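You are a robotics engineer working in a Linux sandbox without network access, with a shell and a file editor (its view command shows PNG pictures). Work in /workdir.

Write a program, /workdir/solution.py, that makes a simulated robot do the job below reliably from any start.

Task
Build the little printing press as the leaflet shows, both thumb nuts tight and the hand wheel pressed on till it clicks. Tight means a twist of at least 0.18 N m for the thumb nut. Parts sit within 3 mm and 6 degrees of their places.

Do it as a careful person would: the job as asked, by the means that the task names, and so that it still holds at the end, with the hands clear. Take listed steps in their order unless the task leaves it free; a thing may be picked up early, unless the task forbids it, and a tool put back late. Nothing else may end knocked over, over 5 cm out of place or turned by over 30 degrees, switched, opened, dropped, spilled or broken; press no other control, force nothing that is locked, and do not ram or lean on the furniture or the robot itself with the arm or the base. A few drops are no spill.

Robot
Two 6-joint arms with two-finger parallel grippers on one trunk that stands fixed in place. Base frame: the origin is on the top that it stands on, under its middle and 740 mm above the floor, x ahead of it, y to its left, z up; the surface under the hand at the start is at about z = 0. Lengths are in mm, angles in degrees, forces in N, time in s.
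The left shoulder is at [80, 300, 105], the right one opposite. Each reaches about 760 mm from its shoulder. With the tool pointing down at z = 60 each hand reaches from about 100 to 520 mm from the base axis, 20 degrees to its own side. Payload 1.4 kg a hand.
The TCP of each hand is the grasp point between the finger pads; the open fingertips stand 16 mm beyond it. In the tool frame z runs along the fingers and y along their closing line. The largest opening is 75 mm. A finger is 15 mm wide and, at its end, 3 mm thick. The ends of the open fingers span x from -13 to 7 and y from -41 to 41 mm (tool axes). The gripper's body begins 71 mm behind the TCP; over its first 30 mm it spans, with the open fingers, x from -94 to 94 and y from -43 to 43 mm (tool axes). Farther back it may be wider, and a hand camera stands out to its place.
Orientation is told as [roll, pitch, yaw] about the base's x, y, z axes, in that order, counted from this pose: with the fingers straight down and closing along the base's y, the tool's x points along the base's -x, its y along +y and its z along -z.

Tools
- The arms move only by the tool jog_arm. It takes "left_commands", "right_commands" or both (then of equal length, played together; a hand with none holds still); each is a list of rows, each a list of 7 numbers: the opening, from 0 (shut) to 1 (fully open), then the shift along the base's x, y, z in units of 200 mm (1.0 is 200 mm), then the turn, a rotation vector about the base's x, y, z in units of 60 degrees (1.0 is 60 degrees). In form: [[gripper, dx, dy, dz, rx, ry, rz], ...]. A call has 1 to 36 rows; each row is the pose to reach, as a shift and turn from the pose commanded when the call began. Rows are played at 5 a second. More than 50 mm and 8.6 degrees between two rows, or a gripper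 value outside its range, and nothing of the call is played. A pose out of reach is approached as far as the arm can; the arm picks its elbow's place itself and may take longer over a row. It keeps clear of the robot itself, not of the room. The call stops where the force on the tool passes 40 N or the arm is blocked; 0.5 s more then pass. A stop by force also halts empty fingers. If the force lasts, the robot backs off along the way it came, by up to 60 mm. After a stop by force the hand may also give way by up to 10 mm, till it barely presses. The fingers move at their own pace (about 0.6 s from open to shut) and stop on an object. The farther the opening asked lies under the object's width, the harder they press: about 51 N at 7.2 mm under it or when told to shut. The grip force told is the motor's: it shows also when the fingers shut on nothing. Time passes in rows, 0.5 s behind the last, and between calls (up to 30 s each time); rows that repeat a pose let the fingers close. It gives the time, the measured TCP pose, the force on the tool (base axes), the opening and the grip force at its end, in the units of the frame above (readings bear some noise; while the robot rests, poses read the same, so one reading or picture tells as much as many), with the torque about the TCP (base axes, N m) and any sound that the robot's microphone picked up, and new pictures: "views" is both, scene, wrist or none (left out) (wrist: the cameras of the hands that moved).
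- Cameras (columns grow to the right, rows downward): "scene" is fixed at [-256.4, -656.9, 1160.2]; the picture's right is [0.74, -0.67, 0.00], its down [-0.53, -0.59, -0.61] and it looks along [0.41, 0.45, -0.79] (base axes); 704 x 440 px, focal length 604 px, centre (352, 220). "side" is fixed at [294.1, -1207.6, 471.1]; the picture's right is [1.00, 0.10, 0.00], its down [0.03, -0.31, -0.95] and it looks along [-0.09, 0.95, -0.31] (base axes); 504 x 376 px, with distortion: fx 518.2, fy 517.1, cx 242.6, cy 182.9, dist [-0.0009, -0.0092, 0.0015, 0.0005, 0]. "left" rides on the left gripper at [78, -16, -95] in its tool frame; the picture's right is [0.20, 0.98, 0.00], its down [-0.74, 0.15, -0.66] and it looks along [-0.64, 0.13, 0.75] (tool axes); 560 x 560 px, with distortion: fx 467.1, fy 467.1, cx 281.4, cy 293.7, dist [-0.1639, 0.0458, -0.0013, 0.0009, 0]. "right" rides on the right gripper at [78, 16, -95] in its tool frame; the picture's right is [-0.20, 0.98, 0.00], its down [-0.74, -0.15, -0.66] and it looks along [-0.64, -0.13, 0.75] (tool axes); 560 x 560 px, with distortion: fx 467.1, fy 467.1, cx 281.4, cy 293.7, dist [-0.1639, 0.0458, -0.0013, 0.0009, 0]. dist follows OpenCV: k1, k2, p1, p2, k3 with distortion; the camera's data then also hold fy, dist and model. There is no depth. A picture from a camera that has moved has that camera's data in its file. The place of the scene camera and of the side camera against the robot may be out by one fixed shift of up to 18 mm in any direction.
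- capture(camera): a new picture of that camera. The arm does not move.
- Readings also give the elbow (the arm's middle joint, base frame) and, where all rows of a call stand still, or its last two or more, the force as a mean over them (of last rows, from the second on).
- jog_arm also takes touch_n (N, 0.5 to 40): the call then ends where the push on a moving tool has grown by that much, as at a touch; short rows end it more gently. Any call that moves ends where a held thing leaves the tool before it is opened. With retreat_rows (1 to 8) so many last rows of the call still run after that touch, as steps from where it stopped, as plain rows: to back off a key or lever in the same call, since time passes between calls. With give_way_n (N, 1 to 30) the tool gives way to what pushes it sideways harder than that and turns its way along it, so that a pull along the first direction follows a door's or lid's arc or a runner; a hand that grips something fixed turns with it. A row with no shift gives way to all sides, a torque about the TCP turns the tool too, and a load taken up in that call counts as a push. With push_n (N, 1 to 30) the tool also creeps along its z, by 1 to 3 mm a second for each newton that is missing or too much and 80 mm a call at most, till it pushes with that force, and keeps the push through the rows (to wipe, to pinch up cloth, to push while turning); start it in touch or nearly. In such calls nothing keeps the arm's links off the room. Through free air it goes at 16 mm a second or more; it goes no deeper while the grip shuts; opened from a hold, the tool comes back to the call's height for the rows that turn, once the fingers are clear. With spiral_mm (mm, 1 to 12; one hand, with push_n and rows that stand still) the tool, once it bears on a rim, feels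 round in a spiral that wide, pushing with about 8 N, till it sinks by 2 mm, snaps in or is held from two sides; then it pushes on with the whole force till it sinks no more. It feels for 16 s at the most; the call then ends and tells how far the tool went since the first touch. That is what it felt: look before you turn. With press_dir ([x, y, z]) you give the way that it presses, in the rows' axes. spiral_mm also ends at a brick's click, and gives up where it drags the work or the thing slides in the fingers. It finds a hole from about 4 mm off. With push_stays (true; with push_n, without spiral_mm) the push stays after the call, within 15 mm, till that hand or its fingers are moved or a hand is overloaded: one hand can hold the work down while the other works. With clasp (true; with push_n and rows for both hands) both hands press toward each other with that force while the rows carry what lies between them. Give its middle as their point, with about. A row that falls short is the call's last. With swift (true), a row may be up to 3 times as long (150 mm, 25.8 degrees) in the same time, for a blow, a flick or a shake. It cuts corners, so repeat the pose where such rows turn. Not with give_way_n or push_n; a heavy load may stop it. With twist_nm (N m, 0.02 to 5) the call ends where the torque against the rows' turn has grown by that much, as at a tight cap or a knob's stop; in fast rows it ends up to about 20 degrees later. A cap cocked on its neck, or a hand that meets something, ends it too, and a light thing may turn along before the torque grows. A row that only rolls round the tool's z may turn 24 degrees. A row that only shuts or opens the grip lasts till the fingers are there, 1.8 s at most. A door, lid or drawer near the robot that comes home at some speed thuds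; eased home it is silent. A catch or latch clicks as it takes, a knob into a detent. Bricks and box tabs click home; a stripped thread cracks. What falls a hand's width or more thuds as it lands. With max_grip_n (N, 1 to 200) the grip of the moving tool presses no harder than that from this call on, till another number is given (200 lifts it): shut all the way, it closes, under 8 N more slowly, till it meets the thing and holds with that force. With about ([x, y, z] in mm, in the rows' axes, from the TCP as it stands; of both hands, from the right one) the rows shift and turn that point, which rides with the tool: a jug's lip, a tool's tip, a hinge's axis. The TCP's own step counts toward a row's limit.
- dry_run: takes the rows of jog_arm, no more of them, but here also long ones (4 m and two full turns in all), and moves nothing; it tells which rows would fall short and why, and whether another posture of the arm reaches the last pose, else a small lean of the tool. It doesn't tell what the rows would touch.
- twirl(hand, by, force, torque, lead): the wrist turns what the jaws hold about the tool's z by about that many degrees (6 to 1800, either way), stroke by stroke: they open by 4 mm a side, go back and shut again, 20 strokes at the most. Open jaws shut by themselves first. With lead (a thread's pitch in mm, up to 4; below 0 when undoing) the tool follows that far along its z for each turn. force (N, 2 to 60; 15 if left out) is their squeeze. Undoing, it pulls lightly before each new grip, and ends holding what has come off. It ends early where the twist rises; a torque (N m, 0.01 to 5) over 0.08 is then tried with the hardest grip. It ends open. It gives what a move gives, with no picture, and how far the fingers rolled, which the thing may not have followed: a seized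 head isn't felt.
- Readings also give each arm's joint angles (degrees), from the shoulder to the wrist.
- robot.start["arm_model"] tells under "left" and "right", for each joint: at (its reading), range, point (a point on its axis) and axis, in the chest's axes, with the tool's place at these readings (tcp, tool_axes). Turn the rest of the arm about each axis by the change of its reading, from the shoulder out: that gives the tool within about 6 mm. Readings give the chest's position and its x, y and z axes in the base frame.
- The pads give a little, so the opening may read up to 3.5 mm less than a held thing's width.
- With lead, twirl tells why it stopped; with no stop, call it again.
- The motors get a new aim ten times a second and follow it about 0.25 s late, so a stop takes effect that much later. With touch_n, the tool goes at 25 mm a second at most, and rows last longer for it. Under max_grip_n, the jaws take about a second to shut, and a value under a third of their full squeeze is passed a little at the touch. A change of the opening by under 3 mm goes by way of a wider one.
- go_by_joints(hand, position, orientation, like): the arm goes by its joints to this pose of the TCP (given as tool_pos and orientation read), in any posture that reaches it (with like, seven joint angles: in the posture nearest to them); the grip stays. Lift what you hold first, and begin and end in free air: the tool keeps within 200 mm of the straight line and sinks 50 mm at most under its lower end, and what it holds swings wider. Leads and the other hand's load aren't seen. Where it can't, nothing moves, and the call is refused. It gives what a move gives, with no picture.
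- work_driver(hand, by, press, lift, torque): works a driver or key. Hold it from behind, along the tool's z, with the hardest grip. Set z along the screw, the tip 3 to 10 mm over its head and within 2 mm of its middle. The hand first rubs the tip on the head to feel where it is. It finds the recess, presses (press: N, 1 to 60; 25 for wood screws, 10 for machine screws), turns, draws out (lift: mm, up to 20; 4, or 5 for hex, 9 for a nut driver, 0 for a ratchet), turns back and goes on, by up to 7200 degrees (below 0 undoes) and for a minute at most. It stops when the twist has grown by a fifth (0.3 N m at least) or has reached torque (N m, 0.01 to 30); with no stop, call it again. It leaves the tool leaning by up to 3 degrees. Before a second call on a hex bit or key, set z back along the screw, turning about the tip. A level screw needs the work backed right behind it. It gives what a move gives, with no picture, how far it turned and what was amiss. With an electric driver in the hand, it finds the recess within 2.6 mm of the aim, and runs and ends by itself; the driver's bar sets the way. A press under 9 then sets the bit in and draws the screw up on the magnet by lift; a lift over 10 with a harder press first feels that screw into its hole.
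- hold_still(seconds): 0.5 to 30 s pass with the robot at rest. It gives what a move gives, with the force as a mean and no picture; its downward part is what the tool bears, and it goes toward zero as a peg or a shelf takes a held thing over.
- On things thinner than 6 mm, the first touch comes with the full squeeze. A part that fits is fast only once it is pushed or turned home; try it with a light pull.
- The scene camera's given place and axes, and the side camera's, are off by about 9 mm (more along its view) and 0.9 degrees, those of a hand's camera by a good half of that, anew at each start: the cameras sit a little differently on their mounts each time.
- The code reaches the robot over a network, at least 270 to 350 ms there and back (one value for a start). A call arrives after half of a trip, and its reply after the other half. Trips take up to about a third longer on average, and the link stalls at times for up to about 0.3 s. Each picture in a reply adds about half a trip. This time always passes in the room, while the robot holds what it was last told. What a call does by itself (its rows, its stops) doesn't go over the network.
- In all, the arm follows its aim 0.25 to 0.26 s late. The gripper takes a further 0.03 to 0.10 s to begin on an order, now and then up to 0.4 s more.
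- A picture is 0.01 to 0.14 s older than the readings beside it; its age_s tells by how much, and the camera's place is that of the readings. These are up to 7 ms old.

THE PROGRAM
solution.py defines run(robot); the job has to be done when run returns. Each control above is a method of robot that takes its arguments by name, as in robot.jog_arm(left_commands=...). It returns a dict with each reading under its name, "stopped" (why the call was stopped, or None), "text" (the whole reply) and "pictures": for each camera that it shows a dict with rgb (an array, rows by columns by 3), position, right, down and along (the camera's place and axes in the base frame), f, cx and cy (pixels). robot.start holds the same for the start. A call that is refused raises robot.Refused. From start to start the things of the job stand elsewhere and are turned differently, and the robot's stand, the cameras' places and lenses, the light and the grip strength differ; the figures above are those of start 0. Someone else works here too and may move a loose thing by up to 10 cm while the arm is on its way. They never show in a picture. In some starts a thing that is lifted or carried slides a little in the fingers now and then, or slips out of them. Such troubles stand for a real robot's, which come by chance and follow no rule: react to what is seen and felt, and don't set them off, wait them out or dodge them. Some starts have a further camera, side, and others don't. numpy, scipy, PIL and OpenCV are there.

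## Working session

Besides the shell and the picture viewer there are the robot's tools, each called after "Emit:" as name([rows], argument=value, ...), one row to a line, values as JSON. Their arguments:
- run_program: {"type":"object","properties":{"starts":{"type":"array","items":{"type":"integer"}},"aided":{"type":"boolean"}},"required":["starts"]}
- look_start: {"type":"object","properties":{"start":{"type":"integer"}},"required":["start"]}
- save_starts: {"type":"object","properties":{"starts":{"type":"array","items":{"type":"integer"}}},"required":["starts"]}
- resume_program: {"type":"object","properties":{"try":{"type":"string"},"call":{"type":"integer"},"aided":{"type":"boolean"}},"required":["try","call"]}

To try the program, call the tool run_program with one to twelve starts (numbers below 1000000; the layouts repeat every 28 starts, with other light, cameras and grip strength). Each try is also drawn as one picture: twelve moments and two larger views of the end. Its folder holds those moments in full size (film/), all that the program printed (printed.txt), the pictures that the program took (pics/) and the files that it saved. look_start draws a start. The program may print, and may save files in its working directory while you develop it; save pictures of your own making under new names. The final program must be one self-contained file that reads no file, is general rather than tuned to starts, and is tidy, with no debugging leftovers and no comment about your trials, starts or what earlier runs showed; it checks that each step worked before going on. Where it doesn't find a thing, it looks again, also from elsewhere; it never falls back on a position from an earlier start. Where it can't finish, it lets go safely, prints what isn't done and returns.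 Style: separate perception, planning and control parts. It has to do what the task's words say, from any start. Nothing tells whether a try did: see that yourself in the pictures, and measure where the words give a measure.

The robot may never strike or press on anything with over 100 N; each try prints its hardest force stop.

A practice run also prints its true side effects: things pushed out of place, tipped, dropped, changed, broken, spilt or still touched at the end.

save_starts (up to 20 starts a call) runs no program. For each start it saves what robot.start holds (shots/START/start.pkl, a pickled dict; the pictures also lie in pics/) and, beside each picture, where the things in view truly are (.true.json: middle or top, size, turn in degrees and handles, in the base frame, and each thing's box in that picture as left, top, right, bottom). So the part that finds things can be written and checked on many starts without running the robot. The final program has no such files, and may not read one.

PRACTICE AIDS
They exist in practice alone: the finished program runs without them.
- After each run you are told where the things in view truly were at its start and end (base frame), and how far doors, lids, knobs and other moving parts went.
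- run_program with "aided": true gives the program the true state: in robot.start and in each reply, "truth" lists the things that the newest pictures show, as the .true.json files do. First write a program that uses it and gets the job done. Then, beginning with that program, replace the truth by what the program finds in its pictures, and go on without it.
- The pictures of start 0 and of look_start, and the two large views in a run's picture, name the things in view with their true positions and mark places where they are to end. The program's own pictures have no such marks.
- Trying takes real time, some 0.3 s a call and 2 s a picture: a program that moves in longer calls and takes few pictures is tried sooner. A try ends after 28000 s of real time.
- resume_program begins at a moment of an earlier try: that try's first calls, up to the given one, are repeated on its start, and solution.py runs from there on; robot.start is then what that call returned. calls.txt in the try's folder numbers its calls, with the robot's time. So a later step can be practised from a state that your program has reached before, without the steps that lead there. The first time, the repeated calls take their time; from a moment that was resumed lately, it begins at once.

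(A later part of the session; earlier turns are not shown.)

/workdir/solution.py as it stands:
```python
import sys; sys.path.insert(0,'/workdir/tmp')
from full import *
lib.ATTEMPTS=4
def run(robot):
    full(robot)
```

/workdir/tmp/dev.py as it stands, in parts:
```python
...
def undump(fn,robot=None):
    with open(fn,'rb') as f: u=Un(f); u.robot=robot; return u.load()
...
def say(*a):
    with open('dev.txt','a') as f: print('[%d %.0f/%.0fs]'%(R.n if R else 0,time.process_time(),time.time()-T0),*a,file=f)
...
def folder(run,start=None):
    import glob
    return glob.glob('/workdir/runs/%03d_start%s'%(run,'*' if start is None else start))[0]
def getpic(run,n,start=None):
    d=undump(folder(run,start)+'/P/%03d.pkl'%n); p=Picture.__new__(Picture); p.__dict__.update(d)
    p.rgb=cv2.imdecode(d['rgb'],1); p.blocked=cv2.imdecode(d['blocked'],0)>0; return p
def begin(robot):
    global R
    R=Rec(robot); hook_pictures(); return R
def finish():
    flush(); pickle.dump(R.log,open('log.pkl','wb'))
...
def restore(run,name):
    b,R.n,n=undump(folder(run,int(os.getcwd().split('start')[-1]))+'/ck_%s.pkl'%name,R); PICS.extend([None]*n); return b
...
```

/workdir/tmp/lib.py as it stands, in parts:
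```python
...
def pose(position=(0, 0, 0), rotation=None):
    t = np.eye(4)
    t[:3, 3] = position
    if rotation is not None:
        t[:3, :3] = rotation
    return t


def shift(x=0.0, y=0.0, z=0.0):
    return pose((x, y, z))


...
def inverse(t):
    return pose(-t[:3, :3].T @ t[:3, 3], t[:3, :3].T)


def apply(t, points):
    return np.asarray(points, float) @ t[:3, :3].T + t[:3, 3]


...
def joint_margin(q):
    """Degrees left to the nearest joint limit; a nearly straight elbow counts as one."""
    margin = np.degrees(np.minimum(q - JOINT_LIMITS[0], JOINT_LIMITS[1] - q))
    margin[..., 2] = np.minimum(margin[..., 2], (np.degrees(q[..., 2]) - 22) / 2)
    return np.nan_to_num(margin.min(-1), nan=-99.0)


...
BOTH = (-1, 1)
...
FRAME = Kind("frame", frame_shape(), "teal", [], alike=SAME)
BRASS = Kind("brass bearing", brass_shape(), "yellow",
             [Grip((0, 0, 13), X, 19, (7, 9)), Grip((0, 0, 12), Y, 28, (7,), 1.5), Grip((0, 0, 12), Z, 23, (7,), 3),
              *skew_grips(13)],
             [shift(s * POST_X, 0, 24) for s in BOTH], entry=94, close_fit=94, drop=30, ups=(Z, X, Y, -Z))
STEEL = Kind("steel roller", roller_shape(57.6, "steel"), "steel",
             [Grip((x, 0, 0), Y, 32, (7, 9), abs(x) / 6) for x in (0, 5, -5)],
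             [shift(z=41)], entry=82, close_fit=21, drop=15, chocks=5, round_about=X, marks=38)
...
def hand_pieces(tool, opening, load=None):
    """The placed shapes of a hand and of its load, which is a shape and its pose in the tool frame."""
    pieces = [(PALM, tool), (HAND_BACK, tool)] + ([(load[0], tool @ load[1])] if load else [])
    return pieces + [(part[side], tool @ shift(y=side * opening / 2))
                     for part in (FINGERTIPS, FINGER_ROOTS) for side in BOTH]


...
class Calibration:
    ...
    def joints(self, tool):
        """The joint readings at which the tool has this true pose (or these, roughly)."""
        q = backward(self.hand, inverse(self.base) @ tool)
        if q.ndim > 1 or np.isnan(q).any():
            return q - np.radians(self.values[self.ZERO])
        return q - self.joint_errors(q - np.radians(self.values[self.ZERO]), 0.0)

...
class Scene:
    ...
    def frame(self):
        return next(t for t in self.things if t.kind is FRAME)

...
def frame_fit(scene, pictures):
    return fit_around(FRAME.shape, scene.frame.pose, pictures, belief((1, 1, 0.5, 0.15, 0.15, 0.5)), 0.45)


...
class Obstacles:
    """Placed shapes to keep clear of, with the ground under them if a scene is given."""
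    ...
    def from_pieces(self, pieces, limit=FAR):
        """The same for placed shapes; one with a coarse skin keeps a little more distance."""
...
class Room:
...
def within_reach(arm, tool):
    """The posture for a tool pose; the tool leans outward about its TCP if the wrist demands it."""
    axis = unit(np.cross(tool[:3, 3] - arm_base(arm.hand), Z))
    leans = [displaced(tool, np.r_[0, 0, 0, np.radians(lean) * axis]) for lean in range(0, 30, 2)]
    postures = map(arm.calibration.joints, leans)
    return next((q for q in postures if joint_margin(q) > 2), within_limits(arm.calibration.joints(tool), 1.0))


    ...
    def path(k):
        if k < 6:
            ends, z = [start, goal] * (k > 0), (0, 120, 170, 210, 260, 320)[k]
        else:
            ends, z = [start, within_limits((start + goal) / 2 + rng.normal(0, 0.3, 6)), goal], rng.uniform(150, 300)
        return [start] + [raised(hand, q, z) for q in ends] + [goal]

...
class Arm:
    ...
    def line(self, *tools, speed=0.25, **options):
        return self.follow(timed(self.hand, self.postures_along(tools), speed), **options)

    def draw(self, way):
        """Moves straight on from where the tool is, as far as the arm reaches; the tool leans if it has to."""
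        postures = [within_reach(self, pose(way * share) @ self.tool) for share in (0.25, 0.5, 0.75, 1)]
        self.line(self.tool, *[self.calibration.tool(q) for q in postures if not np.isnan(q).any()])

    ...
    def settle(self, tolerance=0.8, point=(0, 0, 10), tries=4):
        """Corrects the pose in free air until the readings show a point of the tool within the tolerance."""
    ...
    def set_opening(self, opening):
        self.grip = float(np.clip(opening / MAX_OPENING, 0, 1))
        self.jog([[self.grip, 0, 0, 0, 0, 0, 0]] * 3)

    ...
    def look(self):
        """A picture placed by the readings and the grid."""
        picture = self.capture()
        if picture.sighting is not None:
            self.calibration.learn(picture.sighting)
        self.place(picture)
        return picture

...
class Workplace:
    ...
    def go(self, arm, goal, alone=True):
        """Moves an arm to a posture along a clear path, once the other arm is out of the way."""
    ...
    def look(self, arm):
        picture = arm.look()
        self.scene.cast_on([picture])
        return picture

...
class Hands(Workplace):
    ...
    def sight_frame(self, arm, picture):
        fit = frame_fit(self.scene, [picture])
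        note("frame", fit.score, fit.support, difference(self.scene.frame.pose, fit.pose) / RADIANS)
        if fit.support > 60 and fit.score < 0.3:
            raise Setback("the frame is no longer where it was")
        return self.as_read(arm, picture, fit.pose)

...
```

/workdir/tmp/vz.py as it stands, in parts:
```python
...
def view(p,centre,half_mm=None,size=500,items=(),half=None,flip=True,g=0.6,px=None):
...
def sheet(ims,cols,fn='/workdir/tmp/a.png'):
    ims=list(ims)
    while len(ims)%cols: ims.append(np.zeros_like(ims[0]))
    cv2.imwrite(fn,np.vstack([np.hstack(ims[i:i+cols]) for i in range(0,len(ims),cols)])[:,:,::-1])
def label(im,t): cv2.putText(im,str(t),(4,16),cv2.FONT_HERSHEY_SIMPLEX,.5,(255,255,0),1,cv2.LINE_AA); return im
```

```bash
cd /workdir; export OMP_NUM_THREADS=1; cat > tmp/s1.py <<'E'
from dev import *
from vz import *
ims=[]
for start,n,stop in ((68,58,22.6),(73,59,20),(74,53,19),(75,59,18.8),(70,55,14),(71,62,14),(72,180,11.6)):
    p=getpic(26,n,start); b,_,_=undump(folder(26,start)+'/ck_brass1.pkl')
    sc=b.scene; F=frame_fit(sc,[p]).pose
    load=p.held[-1][1]; tool=inverse(F)@p.tool; part=tool@load
    print(start,'part',part[:3,3],'axis',part[:3,0],'tool z',tool[:3,2],'tool y',tool[:3,1],'load',inverse(load)[:3,3])
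    tool=shift(*(np.array([0,0,41+stop])-part[:3,3]))@tool
    ob=Obstacles([(FRAME.shape,np.eye(4))]+[(BRASS.shape,s) for s in BRASS.seats])
    names=['palm','back','tip-','tip+','root-','root+']
    print('   ',{n:round(ob.from_pieces([pc],30),1) for n,pc in zip(names,hand_pieces(tool,31))}, 'tcp',tool[:3,3])
    ims.append(label(view(p,apply(F,(0,0,70)),80,500,[(FRAME.shape,F),(STEEL.shape,p.tool@load)]),start))
sheet(ims,4)
E
python3 tmp/s1.py
```

```text
(no output)
```

```bash
cd /workdir; export OMP_NUM_THREADS=1; sed -i 's/^from dev import \*/from dev import *\nfrom builtins import print/' tmp/s1.py; sed -i 's/^from vz import \*/from vz import *\nfrom builtins import print/' tmp/s1.py; python3 tmp/s1.py
```

```text
68 part [-0.01 -0.64 68.24] axis [-1.   -0.01  0.01] tool z [-0.39  0.   -0.92] tool y [ 0. -1. -0.] load [ 0.95 -0.18  5.92]
    {'palm': 5.6, 'back': 19.9, 'tip-': 17.5, 'tip+': 17.6, 'root-': 4.2, 'root+': 5.7} tcp [-0.91  0.16 69.53]
73 part [ 0.39 -0.59 65.27] axis [ 1.  0. -0.] tool z [ 0.37 -0.01 -0.93] tool y [-0.01  1.   -0.01] load [-4.45  0.18  5.52]
    {'palm': 1.9, 'back': 20.0, 'tip-': 22.3, 'tip+': 22.6, 'root-': 6.1, 'root+': 5.6} tcp [-4.46  0.21 66.52]
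74 part [-0.49 -0.31 68.02] axis [1.   0.01 0.01] tool z [ 0.39  0.01 -0.92] tool y [-0.02  1.   -0.  ] load [-0.28 -0.12  7.27]
    {'palm': 4.5, 'back': 18.0, 'tip-': 18.2, 'tip+': 19.0, 'root-': 3.5, 'root+': 6.5} tcp [-0.33 -0.12 67.27]
75 part [ 0.43 -0.   66.69] axis [ 1. -0.  0.] tool z [ 0.39  0.   -0.92] tool y [-0.  1.  0.] load [-4.1   0.12  4.65]
    {'palm': 1.5, 'back': 18.9, 'tip-': 22.5, 'tip+': 22.6, 'root-': 4.0, 'root+': 4.1} tcp [-4.12  0.12 64.44]
70 part [ 0.78  0.51 67.66] axis [1.   0.   0.01] tool z [ 0.28  0.26 -0.92] tool y [-0.01  0.96  0.26] load [-3.41 -0.66  5.76]
    {'palm': 6.7, 'back': 20.4, 'tip-': 18.1, 'tip+': 19.6, 'root-': 1.6, 'root+': 2.9} tcp [-3.43 -2.17 60.37]
71 part [-0.91 -0.17 66.69] axis [-1.  0. -0.] tool z [-0.26 -0.25 -0.93] tool y [-0.   -0.97  0.26] load [-3.47  0.37  7.78]
    {'palm': 8.0, 'back': 23.4, 'tip-': 18.6, 'tip+': 18.9, 'root-': 0.7, 'root+': 2.6} tcp [ 3.46  1.64 62.62]
72 part [-0.18  0.27 67.72] axis [-1.    0.    0.01] tool z [-0.28 -0.25 -0.93] tool y [ 0.   -0.96  0.26] load [-3.21 -0.16  7.97]
    {'palm': 6.8, 'back': 20.1, 'tip-': 17.9, 'tip+': 19.2, 'root-': 1.6, 'root+': 2.5} tcp [ 3.26  2.25 60.23]
```

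```bash
cd /workdir; export OMP_NUM_THREADS=1; cat > tmp/s1.py <<'E'
from dev import *
from vz import *
from builtins import print
ims=[]
for start,n,stop in ((68,58,22.6),(73,59,20),(74,53,19),(75,59,18.8),(70,55,13.6),(71,62,14),(72,180,11.6)):
    p=getpic(26,n,start); b,_,_=undump(folder(26,start)+'/ck_brass1.pkl')
    sc=b.scene; F=frame_fit(sc,[p]).pose
    load=p.held[-1][1]; tool=inverse(F)@p.tool; part=tool@load
    tool=shift(*(np.array([0,0,41+stop])-part[:3,3]))@tool
    pts=[(a*46,b*21,134 if a!=b else 124) for a in BOTH for b in BOTH]
    print(start,'studs',apply(inverse(tool),pts).round(1).tolist())
    pts=[(a*40,b*y,118) for a in BOTH for b in BOTH for y in (8.5,32)]
    print('    posts',apply(inverse(tool),pts).round(0).tolist())
E
python3 tmp/s1.py; for s in 68 75; do echo "== $s"; awk '/BEGIN steel0/,/DONE steel0/' runs/026_start$s/dev.txt | grep -E "tap|plan|release|!!|in hand" | tail -12 | cut -c1-200; done
```

```text
68 studs [[-62.9, 20.9, -32.6], [-66.6, -21.2, -41.7], [17.9, 21.1, -77.7], [22.0, -20.8, -68.4]]
    posts [[-55.0, 8.0, -29.0], [-55.0, 32.0, -29.0], [-55.0, -9.0, -29.0], [-55.0, -32.0, -29.0], [19.0, 9.0, -61.0], [19.0, 32.0, -61.0], [19.0, -8.0, -61.0], [19.0, -32.0, -61.0]]
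73 studs [[17.4, -21.4, -68.7], [13.3, 20.5, -78.2], [-71.7, -22.1, -43.8], [-68.4, 19.9, -34.7]]
    posts [[14.0, -9.0, -61.0], [14.0, -32.0, -61.0], [14.0, 8.0, -61.0], [14.0, 32.0, -61.0], [-60.0, -9.0, -31.0], [-60.0, -33.0, -31.0], [-60.0, 8.0, -31.0], [-61.0, 31.0, -31.0]]
74 studs [[20.6, -20.0, -70.1], [16.0, 21.9, -79.0], [-68.1, -21.9, -43.8], [-65.0, 20.1, -34.3]]
    posts [[17.0, -8.0, -62.0], [18.0, -31.0, -62.0], [17.0, 9.0, -62.0], [16.0, 33.0, -62.0], [-57.0, -9.0, -31.0], [-56.0, -33.0, -31.0], [-57.0, 8.0, -31.0], [-57.0, 31.0, -31.0]]
75 studs [[15.5, -20.9, -71.2], [11.5, 21.1, -80.3], [-73.2, -21.2, -44.6], [-69.4, 20.8, -35.3]]
    posts [[12.0, -8.0, -63.0], [12.0, -32.0, -63.0], [12.0, 9.0, -63.0], [12.0, 32.0, -63.0], [-61.0, -9.0, -32.0], [-61.0, -32.0, -32.0], [-61.0, 8.0, -32.0], [-62.0, 32.0, -32.0]]
70 studs [[21.9, -0.9, -76.1], [21.9, 42.3, -74.6], [-69.1, 0.9, -59.2], [-63.5, 38.8, -39.2]]
    posts [[19.0, 10.0, -66.0], [17.0, -13.0, -72.0], [20.0, 26.0, -61.0], [21.0, 49.0, -55.0], [-58.0, 9.0, -43.0], [-60.0, -14.0, -49.0], [-57.0, 25.0, -39.0], [-55.0, 48.0, -33.0]]
71 studs [[-61.5, 38.0, -38.8], [-67.0, -0.0, -58.5], [24.8, 40.1, -72.0], [24.3, -3.0, -73.1]]
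    posts [[-55.0, 24.0, -38.0], [-53.0, 47.0, -32.0], [-56.0, 8.0, -42.0], [-58.0, -15.0, -48.0], [22.0, 24.0, -59.0], [24.0, 47.0, -53.0], [21.0, 8.0, -63.0], [19.0, -15.0, -69.0]]
72 studs [[-62.7, 39.2, -39.5], [-68.4, 1.4, -59.5], [23.0, 42.0, -74.3], [22.6, -1.2, -75.7]]
    posts [[-56.0, 26.0, -39.0], [-55.0, 48.0, -33.0], [-57.0, 9.0, -43.0], [-59.0, -13.0, -49.0], [21.0, 26.0, -61.0], [22.0, 48.0, -55.0], [19.0, 9.0, -65.0], [18.0, -13.0, -71.0]]
== 68
[264 115/860s]  p62 tap [ 0.7 -0.8  0. ] 1.5 1.9 [-0.5  0.6  0. ]
[270 115/876s]  p62 tap [ 0.7 -0.8  0. ] 1.5 2.0 [ 0.7 -1.2  0. ]
[275 116/891s]  p62 tap [ 0.9 -0.5  0. ] 1.5 1.4 [-0.5  0.4  0. ]
[281 116/904s]  p62 tap [ 0.9 -0.5  0. ] 1.5 1.4 [0.  0.3 0. ]
[283 116/909s]  p63 in hand 0.65 93 [ 0.   0.  -0.1 -0.   0.   0. ] 31.2
[283 116/909s]   !! the steel roller does not go in
[292 117/933s]  p65 plan ['l tcp[242. 193.  52.] lean27 w32 q[-30. -33. 147.  41.  -8. -56.] g[ 1. -0.  5.]']
[295 118/945s]  p66 in hand 0.65 169 [ 0.3  0.1  1.5 -0.2 -0.9  0. ] 31.2
[298 118/950s]  p67 in hand 0.68 169 [ 0.   0.1  0.  -0.1 -0.1 -0. ] 31.2
[301 119/955s]  p68 in hand 0.69 89 [ 0.3 -0.2 -0.6  0.   0.4 -0.1] 31.2
[304 119/961s]  p68 tap [-0. -0.  0.] 2.5 -8.7 [ 0.6 -0.1  0. ]
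[305 119/962s]  p68 release 12.28 [ 1.8 -1.1  0. ]
== 75
[311 111/942s]  p69 tap [-0. -0.  0.] 2.9 -1.6 [1.1 0.1 0. ]
[317 112/953s]  p69 tap [-0.2 -0.   0. ] 2.9 -2.8 [-0.5 -1.1  0. ]
[321 112/961s]  p69 tap [-0. -0.  0.] 2.9 -2.1 [ 0.8 -2.2  0. ]
[326 112/971s]  p69 tap [-0. -0.  0.] 2.9 -2.4 [0.5 0.2 0. ]
[332 113/979s]  p70 in hand 0.71 94 [ 0.1 -0.1 -0.3  0.   0.1  0.1] 31.1
[338 113/986s]  p70 tap [-0.5 -0.   0. ] 2.9 -1.7 [ 0.2 -1.4  0. ]
[344 114/996s]  p70 tap [-0.5 -0.   0. ] 2.9 -2.4 [ 0.4 -1.3  0. ]
[347 114/1003s]  p70 tap [-0.5 -0.   0. ] 2.9 -2.6 [-0.5 -0.2  0. ]
[353 115/1016s]  p70 tap [-0.3  0.7  0. ] 2.9 -2.1 [0.6 0.2 0. ]
[356 115/1022s]  p71 in hand 0.72 94 [ 2.  -0.1  3.  -0.  -0.6 -0.1] 31.1
[361 116/1032s]  p71 tap [-0.3  0.7  0. ] 2.9 -3.5 [-0.3 -0.1  0. ]
[362 116/1036s]  p71 release 17.31 [-0.3 -0.2  0. ]
```

```bash
cd /workdir; ls runs/026_start73 runs/026_start73/film | head -60; python3 - <<'E'
from PIL import Image
import glob
for f in sorted(glob.glob('/workdir/runs/026_start73/film/*')): print(f,Image.open(f).size)
E
```

```text
runs/026_start73:
P
calls.txt
ck_brass0.pkl
ck_brass1.pkl
ck_stock.pkl
dev.txt
film
film.png
log.pkl
pics
printed.txt
solution.py

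runs/026_start73/film:
00_0s.png
01_39s.png
02_88s.png
03_137s.png
04_242s.png
05_347s.png
06_487s.png
07_675s.png
08_929s.png
09_1085s.png
10_1276s.png
11_1363s.png
/workdir/runs/026_start73/film/00_0s.png (640, 400)
/workdir/runs/026_start73/film/01_39s.png (640, 400)
/workdir/runs/026_start73/film/02_88s.png (640, 400)
/workdir/runs/026_start73/film/03_137s.png (640, 400)
/workdir/runs/026_start73/film/04_242s.png (640, 400)
/workdir/runs/026_start73/film/05_347s.png (640, 400)
/workdir/runs/026_start73/film/06_487s.png (640, 400)
/workdir/runs/026_start73/film/07_675s.png (640, 400)
/workdir/runs/026_start73/film/08_929s.png (640, 400)
/workdir/runs/026_start73/film/09_1085s.png (640, 400)
/workdir/runs/026_start73/film/10_1276s.png (640, 400)
/workdir/runs/026_start73/film/11_1363s.png (640, 400)
```

```bash
cd /workdir; for r in runs/00[1-9]*; do echo $r $(ls $r/pics 2>/dev/null | wc -l) $(head -c 300 $r/solution.py | tr '\n' ' ' | cut -c1-200); done; ls tmp | head -100
```

```text
runs/003_start0 26 import numpy as np, pickle, time, os, sys from scipy.spatial.transform import Rotation as Rot R0=np.diag([-1.,1.,-1.]) def rpy2R(o): return Rot.from_euler('xyz',o,degrees=True).as_matrix()@R0 def R2rp
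runs/004_start1 18 import sys; sys.path.insert(0,'/workdir/tmp') from ex import NOTES.md build.py dev.txt pics runs shots solution.py src start0 tmp def run(robot): a=B(robot) a.gop('left',[330,300,220],[0,-25,0]) a.gop('right',[300,-330,220],[0,-25,0]) lean=np.radians(
runs/005_start6 32 import sys; sys.path.insert(0,'/workdir/tmp') from ex import NOTES.md build.py dev.txt pics runs shots solution.py src start0 tmp def run(robot): a=B(robot) a.gop('left',[330,300,220],[0,-25,0]) a.gop('right',[300,-330,220],[0,-25,0]) lean=np.radians(
runs/006_start1 60 import sys; sys.path.insert(0,'/workdir/tmp') from ex import NOTES.md build.py dev.txt pics runs shots solution.py src start0 tmp def run(robot): a=B(robot); tr=robot.start['truth'] C=lambda n,i=0:np.array([t['centre'] for t in tr if t['name']==n][i]) a.g
runs/007_start13 90 import sys; sys.path.insert(0,'/workdir/tmp') from ex import NOTES.md build.py dev.txt pics runs shots solution.py src start0 tmp def run(robot): a=B(robot); tr=robot.start['truth'] print(robot.dry_run(left_commands=[[1,0,0,0.1,0,0,0]])) print(robot.dry_r
runs/008_start1 20 import sys; sys.path.insert(0,'/workdir/tmp') from ex import NOTES.md build.py dev.txt pics runs shots solution.py src start0 tmp def run(robot): a=B(robot); tr=robot.start['truth'] a.gop('left',[330,300,220],[0,-25,0]) a.gop('right',[300,-330,220],[0,-25
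runs/009_start1 8 import sys; sys.path.insert(0,'/workdir/tmp') from ex import NOTES.md build.py dev.txt pics runs shots solution.py src start0 tmp def run(robot): a=B(robot); tr=robot.start['truth'] a.gop('left',[330,300,220],[0,-25,0]) a.gop('right',[300,-330,220],[0,-25
P_006_start1.pkl
P_007_start13.pkl
P_011_start0.pkl
P_011_start10.pkl
P_011_start20.pkl
P_011_start34.pkl
T.pkl
__pycache__
a.png
b.png
base.py
c1.py
c2.py
c3.py
cal.pkl
d_fing.py
d_frame.py
d_frame2.py
d_parts.py
d_wheel.py
dev.py
dims.py
e1.py
e2.py
e3.py
e4.py
e5.py
edit.py
ex.py
ex2.py
f1.py
f2.py
f3.py
f4.py
f5.py
full.py
g1.py
g2.py
g3.py
g4.py
g5.py
h1.py
h2.py
h3.py
hand.py
k1.py
kin.py
leaf.py
leaf0.png
leaf1.png
leaf2.png
lib.py
mem.log
mock.py
mock0.py
mock1.py
o1.py
o2.py
rect.py
s0.png
s1.py
s2.py
s3.py
scenes0.png
scenes12.png
scenes18.png
scenes24.png
scenes6.png
show.py
sol_build.py
sv.py
t1.py
t2.py
t3.py
t4.py
t5.py
t6.py
tab.py
tru.py
tru_patch.py
v1.py
v2.py
v3.py
v4.py
v5.py
v6.py
v7.py
v8.py
v9.py
vz.py
w1.py
```

```bash
cd /workdir; grep -n "CK" runs/026_start74/dev.txt | head -3; grep STOCK runs/026_start74/dev.txt; cat src/p00_geometry.py src/p10_kinematics.py | grep -E "^def |^[A-Z_]+ =" ; cat solution.py; cat src/p50_scene.py
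```

```text
20:[71 64/353s] STOCK frame[ 0.6  0.  -0.4  0.1] bridg[ 2.8 -0.1  0.1  0. ] felt [-0.6  0.5  0.8  0.9] hand [ 3.  -0.1 -0.3  0.2] thumb[1.5 0.8 0.  2. ] thumb[ 0.  -0.8 -0.1  1.3] brass[ 1.2  0.  -0.4  0.4] brass[ 1.1 -0.3 -0.4  0.6] bed[-0.8 -0.4 -0.3  4.4] black[-199.9  414.1  -24.   173.9] steel[-0.7 -0.6 -0.5  0.7] white[ 2.1 -1.5 -0.4  1.5] white[0.5 0.4 0.1 0.5]
21:[71 64/353s] CK stock call 71
38:[112 76/473s] CK brass0 call 112
[71 64/353s] STOCK frame[ 0.6  0.  -0.4  0.1] bridg[ 2.8 -0.1  0.1  0. ] felt [-0.6  0.5  0.8  0.9] hand [ 3.  -0.1 -0.3  0.2] thumb[1.5 0.8 0.  2. ] thumb[ 0.  -0.8 -0.1  1.3] brass[ 1.2  0.  -0.4  0.4] brass[ 1.1 -0.3 -0.4  0.6] bed[-0.8 -0.4 -0.3  4.4] black[-199.9  414.1  -24.   173.9] steel[-0.7 -0.6 -0.5  0.7] white[ 2.1 -1.5 -0.4  1.5] white[0.5 0.4 0.1 0.5]
def unit(v):
def exp_so3(v):
def log_so3(r):
def nearest_rotation(m):
def pose(position=(0, 0, 0), rotation=None):
def shift(x=0.0, y=0.0, z=0.0):
def turn(axis, degrees):
def twist(v):
def inverse(t):
def apply(t, points):
def difference(a, b):
def displaced(t, d):
def gap(a, b):
def between(a, b, u):
def angle_between(a, b):
def swing(a, b):
def heading(t):
def wrap(angle, period=360.0):
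SIDES = {"left": 1, "right": -1}
LINKS = np.array([[0, 0, 0], [20, 0, 0], [0, 0, 264], [-60, 0, 245], [0, 0, 74], [0, 0, 0]], float)
JOINT_AXES = np.array([Z, Y, Y, Y, X, Z])
SPINS = np.cross(np.eye(3), JOINT_AXES[:, None])
JOINT_LIMITS = np.radians([[-140, -88, 2, -88, -88, -118], [140, 118, 175, 88, 88, 118]])
TCP_OFFSET = np.array([44.0, 0.0, 166.3])
LINK_MASSES = [(1, 1.5, (0, 0, 130)), (2, 1.0, (-54, 0, 122)), (3, 0.5, (0, 0, 55)), (4, 0.4, (0, 0, 35)),
TOOL_DOWN = np.diag([-1.0, 1.0, -1.0])
MAX_OPENING = 75.0
STIFFNESS = np.array([80, 80, 80, 10, 10, 10.0])     # of the joints, in N m per radian
def arm_base(hand):
def link_poses(hand, q):
def forward(hand, q):
def backward(hand, tool):
def joint_margin(q):
def gravity_torques(links):
def thrust(links, point, force):
def read_pose(reply, hand):
def camera_mount(start, hand):
import sys; sys.path.insert(0,'/workdir/tmp')
from full import *
lib.ATTEMPTS=4
def run(robot):
    full(robot)
# =============================================================================
# PERCEPTION: the scene
# =============================================================================

@dataclass(eq=False)
class Thing:
    """One part, where it was last seen, whether it is thought to lie there, and the seat that it was put in."""
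    kind: Kind
    pose: np.ndarray
    lying: bool = True
    seat: np.ndarray = None

    @property
    def middle(self):
        return apply(self.pose, self.kind.middle)


class Scene:
    """The parts, the fixtures around them, and the bounds of the space that the arms may use."""

    def __init__(self):
        self.things, self.fixtures, self.bounds = [], [], []
        self.rests, self.wood = [], np.zeros((0, 2))     # where parts lay on strips, and where bare strips show
        self.board = np.array([[-np.inf] * 2, [np.inf] * 2])

    @property
    def frame(self):
        return next(t for t in self.things if t.kind is FRAME)

    def built(self):
        return [t for t in self.things if t.seat is not None]

    def loose(self):
        return [t for t in self.things if t.seat is None and t.kind is not FRAME]

    def neighbours(self, thing):
        """The loose things near a thing, the nearest first."""
        others = [t for t in self.loose() if t.lying and t is not thing]
        gaps = [Obstacles([(thing.kind.shape, thing.pose)]).from_pieces([(t.kind.shape, t.pose)], 120) for t in others]
        return [others[k] for k in np.argsort(gaps) if gaps[k] < 100]

    def missing(self):
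        return list((Counter(STOCK) - Counter(t.kind for t in self.things)).elements())

    def place(self, thing, t):
        """Notes a thing's new pose. The frame keeps its front and takes along what is built into it."""
        if thing.kind is FRAME:
            carry = min((t @ s for s in HALF_TURN), key=lambda option: gap(option, thing.pose)[1]) @ inverse(thing.pose)
            for part in [thing] + self.built():
                part.pose = carry @ part.pose
        else:
            thing.pose = thing.kind.nearest(t, thing.pose)

    def misfit(self, thing):
        """How far a built-in thing lies from its seat along the frame's axes, and by what angle."""
        local = thing.kind.nearest(inverse(self.frame.pose) @ thing.pose, thing.seat)
        return apply(local, thing.kind.middle) - apply(thing.seat, thing.kind.middle), gap(local, thing.seat)[1]

    def inside_board(self, points):
        """How far points lie within the board's edge (below 0 outside)."""
        xy = np.asarray(points)[..., :2]
        return np.minimum(xy - self.board[0], self.board[1] - xy).min(-1)

    def ground(self, points):
        return np.where(self.inside_board(points) > 0, BOARD_TOP, 0.0)

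    def floor_at(self, thing):
        """The level of the ground at a thing, or of its chocks while it lies between them."""
        resting = any(kind is thing.kind and gap(t, thing.pose)[0] < 10 for kind, t in self.rests)
        return self.ground(thing.middle) + resting * thing.kind.chocks

    def on_wood(self, points):
        return cKDTree(self.wood).query(points[..., :2])[0] < 4

    def cast_on(self, pictures, without=()):
        """Notes in each picture what may hide other things in it."""
        for picture in pictures:
            pieces = [(shape, t, 0.0) for shape, t in self.obstacles(without) if picture.meets(shape, t)]
            picture.occluders = picture.robot + pieces

    def obstacles(self, without=()):
        return self.fixtures + [(t.kind.shape, t.pose) for t in self.things if t.lying and t not in without]
```

```bash
cd /workdir; grep -n "CK stock" runs/026_start70/dev.txt; cat > solution.py <<'E'
import sys; sys.path.insert(0,'/workdir/tmp')
from dev import *
import dev
def run(robot):
    R=begin(robot); b=restore(26,'stock'); arm=b.arms[0]; F=b.scene.frame.pose; out=[]
    try:
        arm.set_opening(31)
        for side,xs in ((1,(15,22,32,45,56)),(-1,(-48,-58,-68,-78,-88))):
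            opts=[]
            for s in BOTH:
                stud=np.array([s*46,-s*21,134.])
                Rm=np.array([[-s*side,0,0],[0,s*side,0],[0,0,-1.]])
                t=F@pose(stud-Rm@(xs[2],0,-30),Rm)
                opts.append((np.nan_to_num(joint_margin(arm.calibration.joints(t)),nan=-99),s,stud,Rm))
            m,s,stud,Rm=max(opts,key=lambda o:o[0]); say('side',side,'margin',m,s)
            at=lambda G,x,y,z: G@pose(stud-Rm@(x,y,z),Rm)
            b.go(arm,within_reach(arm,at(F,xs[2],0,25)))
            G=b.sight_frame(arm,b.look(arm)) if side>0 else F
            for y in ((21,0,-21) if side>0 else (21,-21,30)):
                for x in xs:
                    z0=-60 if side>0 else max(-8-0.9*(-x-48),-36)-4
                    arm.line(at(G,x,y,z0),speed=0.4); arm.settle(1.0)
                    for z in np.arange(z0-6,z0-44,-6.):
                        arm.line(at(G,x,y,z),speed=0.15)
                        p=apply(inverse(arm.tool)@G,stud)
                        if p[2]-z>4.5: break
                    say('probe',x,y,'aim',z,'stud',p.round(1),'free' if p[2]-z<4.5 else '')
                    arm.line(at(G,x,y,z0),speed=0.4)
                arm.line(at(G,x,y,-10 if side<0 else -50),speed=0.4)
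            arm.draw(70*Z)
    except Exception: say('CRASH',traceback.format_exc())
    finish()
E
```

```text
19:[74 69/380s] CK stock call 74
```

Emit:
resume_program(try="026_start70", call=74, aided=true)

```text
start 70: the program ran to its end; ended at 698 s after 279 calls; force stops 0; side effects: none; picture: runs/027_start70/film.png
truly, at the start (base frame, mm): press frame middle [400.0, 186.0, 73.0], turned -62.0 degrees; brass lower bearing middle [375.0, 582.0, 18.0], turned -79.0 degrees; white upper bearing middle [195.0, 58.0, 26.0], turned -146.0 degrees; brass lower bearing middle [518.0, 394.0, 18.0], turned 176.0 degrees; white upper bearing middle [303.0, -12.0, 26.0], turned 70.0 degrees; steel roller middle [267.0, 342.0, 22.0], turned 178.0 degrees; black rubber roller middle [253.0, -67.0, 22.0], turned 178.0 degrees; press bed middle [381.0, 509.0, 25.0], turned -92.0 degrees; red felt pad middle [417.0, 392.0, 16.0], turned -92.0 degrees; teal top bridge middle [427.0, -198.0, 18.0], turned -92.0 degrees; thumb nut middle [375.0, 14.0, 14.0], turned 56.0 degrees; thumb nut middle [200.0, -70.0, 14.0], turned -90.0 degrees; red hand wheel middle [301.0, -241.0, 33.0], turned -2.0 degrees; grey work board middle [448.0, 136.0, 7.0], turned -92.0 degrees; leaflet middle [607.0, 131.0, 139.0], turned -92.0 degrees; yellow t-shirt middle [351.0, -589.0, 33.0]
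truly, at the end (base frame, mm): press frame middle [400.0, 186.0, 73.0], turned -62.0 degrees; brass lower bearing middle [375.0, 582.0, 18.0], turned -79.0 degrees; white upper bearing middle [195.0, 58.0, 26.0], turned -146.0 degrees; brass lower bearing middle [518.0, 394.0, 18.0], turned 176.0 degrees; white upper bearing middle [303.0, -12.0, 26.0], turned 70.0 degrees; steel roller middle [267.0, 342.0, 22.0], turned 178.0 degrees; black rubber roller middle [253.0, -67.0, 22.0], turned 178.0 degrees; press bed middle [381.0, 509.0, 25.0], turned -92.0 degrees; red felt pad middle [417.0, 392.0, 16.0], turned -92.0 degrees; teal top bridge middle [427.0, -198.0, 18.0], turned -92.0 degrees; thumb nut middle [375.0, 14.0, 14.0], turned 56.0 degrees; thumb nut middle [200.0, -70.0, 14.0], turned -90.0 degrees; red hand wheel middle [301.0, -241.0, 33.0], turned -2.0 degrees; grey work board middle [448.0, 136.0, 7.0], turned -92.0 degrees; yellow t-shirt middle [351.0, -589.0, 33.0]; leaflet middle [607.0, 131.0, 139.0], turned -92.0 degrees
```

```bash
cd /workdir; cat runs/027_start70/dev.txt | cut -c1-200
```

```text
[75 2/93s] side 1 margin 6.180037648920662 1
[77 2/99s]   frame 0.74 328 [-0.1  -0.06  0.38  0.04  0.02 -0.07]
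[88 2/110s] probe 15 21 aim -102.0 stud [ 15.2  22.  -99.7] free
[97 3/118s] probe 22 21 aim -102.0 stud [ 22.7  21.3 -99.2] free
[106 3/127s] probe 32 21 aim -102.0 stud [ 32.5  20.5 -98.9] free
[115 3/136s] probe 45 21 aim -102.0 stud [ 45.9  20.7 -99.6] free
[128 3/147s] probe 56 21 aim -102.0 stud [  55.5   20.8 -100.3] free
[141 3/159s] probe 15 0 aim -96.0 stud [ 14.4   0.1 -90.8] 
[154 3/170s] probe 22 0 aim -102.0 stud [  21.8    0.  -100.6] free
[166 3/180s] probe 32 0 aim -102.0 stud [  33.     0.8 -100.8] free
[177 4/190s] probe 45 0 aim -102.0 stud [  45.5   -0.7 -102.6] free
[188 4/199s] probe 56 0 aim -102.0 stud [  56.9    0.4 -103. ] free
[200 4/209s] probe 15 -21 aim -102.0 stud [ 14.5 -20.2 -99.1] free
[212 4/219s] probe 22 -21 aim -102.0 stud [  22.4  -21.6 -100.1] free
[225 4/230s] probe 32 -21 aim -102.0 stud [  32.3  -21.  -100.7] free
[236 4/238s] probe 45 -21 aim -102.0 stud [  46.   -21.  -102.5] free
[245 4/246s] probe 56 -21 aim -102.0 stud [  57.6  -21.  -104.3] free
[248 5/250s] side -1 margin 18.40672854431644 -1
[256 5/257s] probe -48 21 aim -36.0 stud [-48.5  20.5 -30.1] 
[263 5/264s] probe -58 21 aim -45.0 stud [-57.7  21.6 -37.2] 
[269 5/269s] probe -68 21 aim -48.0 stud [-67.7  20.7 -43. ] 
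[274 5/275s] probe -78 21 aim -57.0 stud [-77.3  20.3 -47.3] 
[279 5/279s] probe -88 21 aim -58.0 stud [-87.8  19.7 -50.8] 
[288 5/288s] probe -48 -21 aim -36.0 stud [-48.1 -20.9 -30.3] 
[296 5/295s] probe -58 -21 aim -45.0 stud [-57.9 -20.5 -37.9] 
[303 5/303s] probe -68 -21 aim -54.0 stud [-68.3 -21.2 -44.2] 
[308 5/309s] probe -78 -21 aim -57.0 stud [-78.  -21.  -47.9] 
[314 6/314s] probe -88 -21 aim -58.0 stud [-88.  -21.1 -51. ] 
[322 6/323s] probe -48 30 aim -36.0 stud [-48.9  30.7 -30.2] 
[332 6/332s] probe -58 30 aim -45.0 stud [-57.   29.5 -36.4] 
[340 6/338s] probe -68 30 aim -48.0 stud [-68.3  31.  -43.1] 
[345 6/344s] probe -78 30 aim -57.0 stud [-78.2  30.8 -47.5] 
[350 6/349s] probe -88 30 aim -58.0 stud [-87.9  31.  -50.8] 
```

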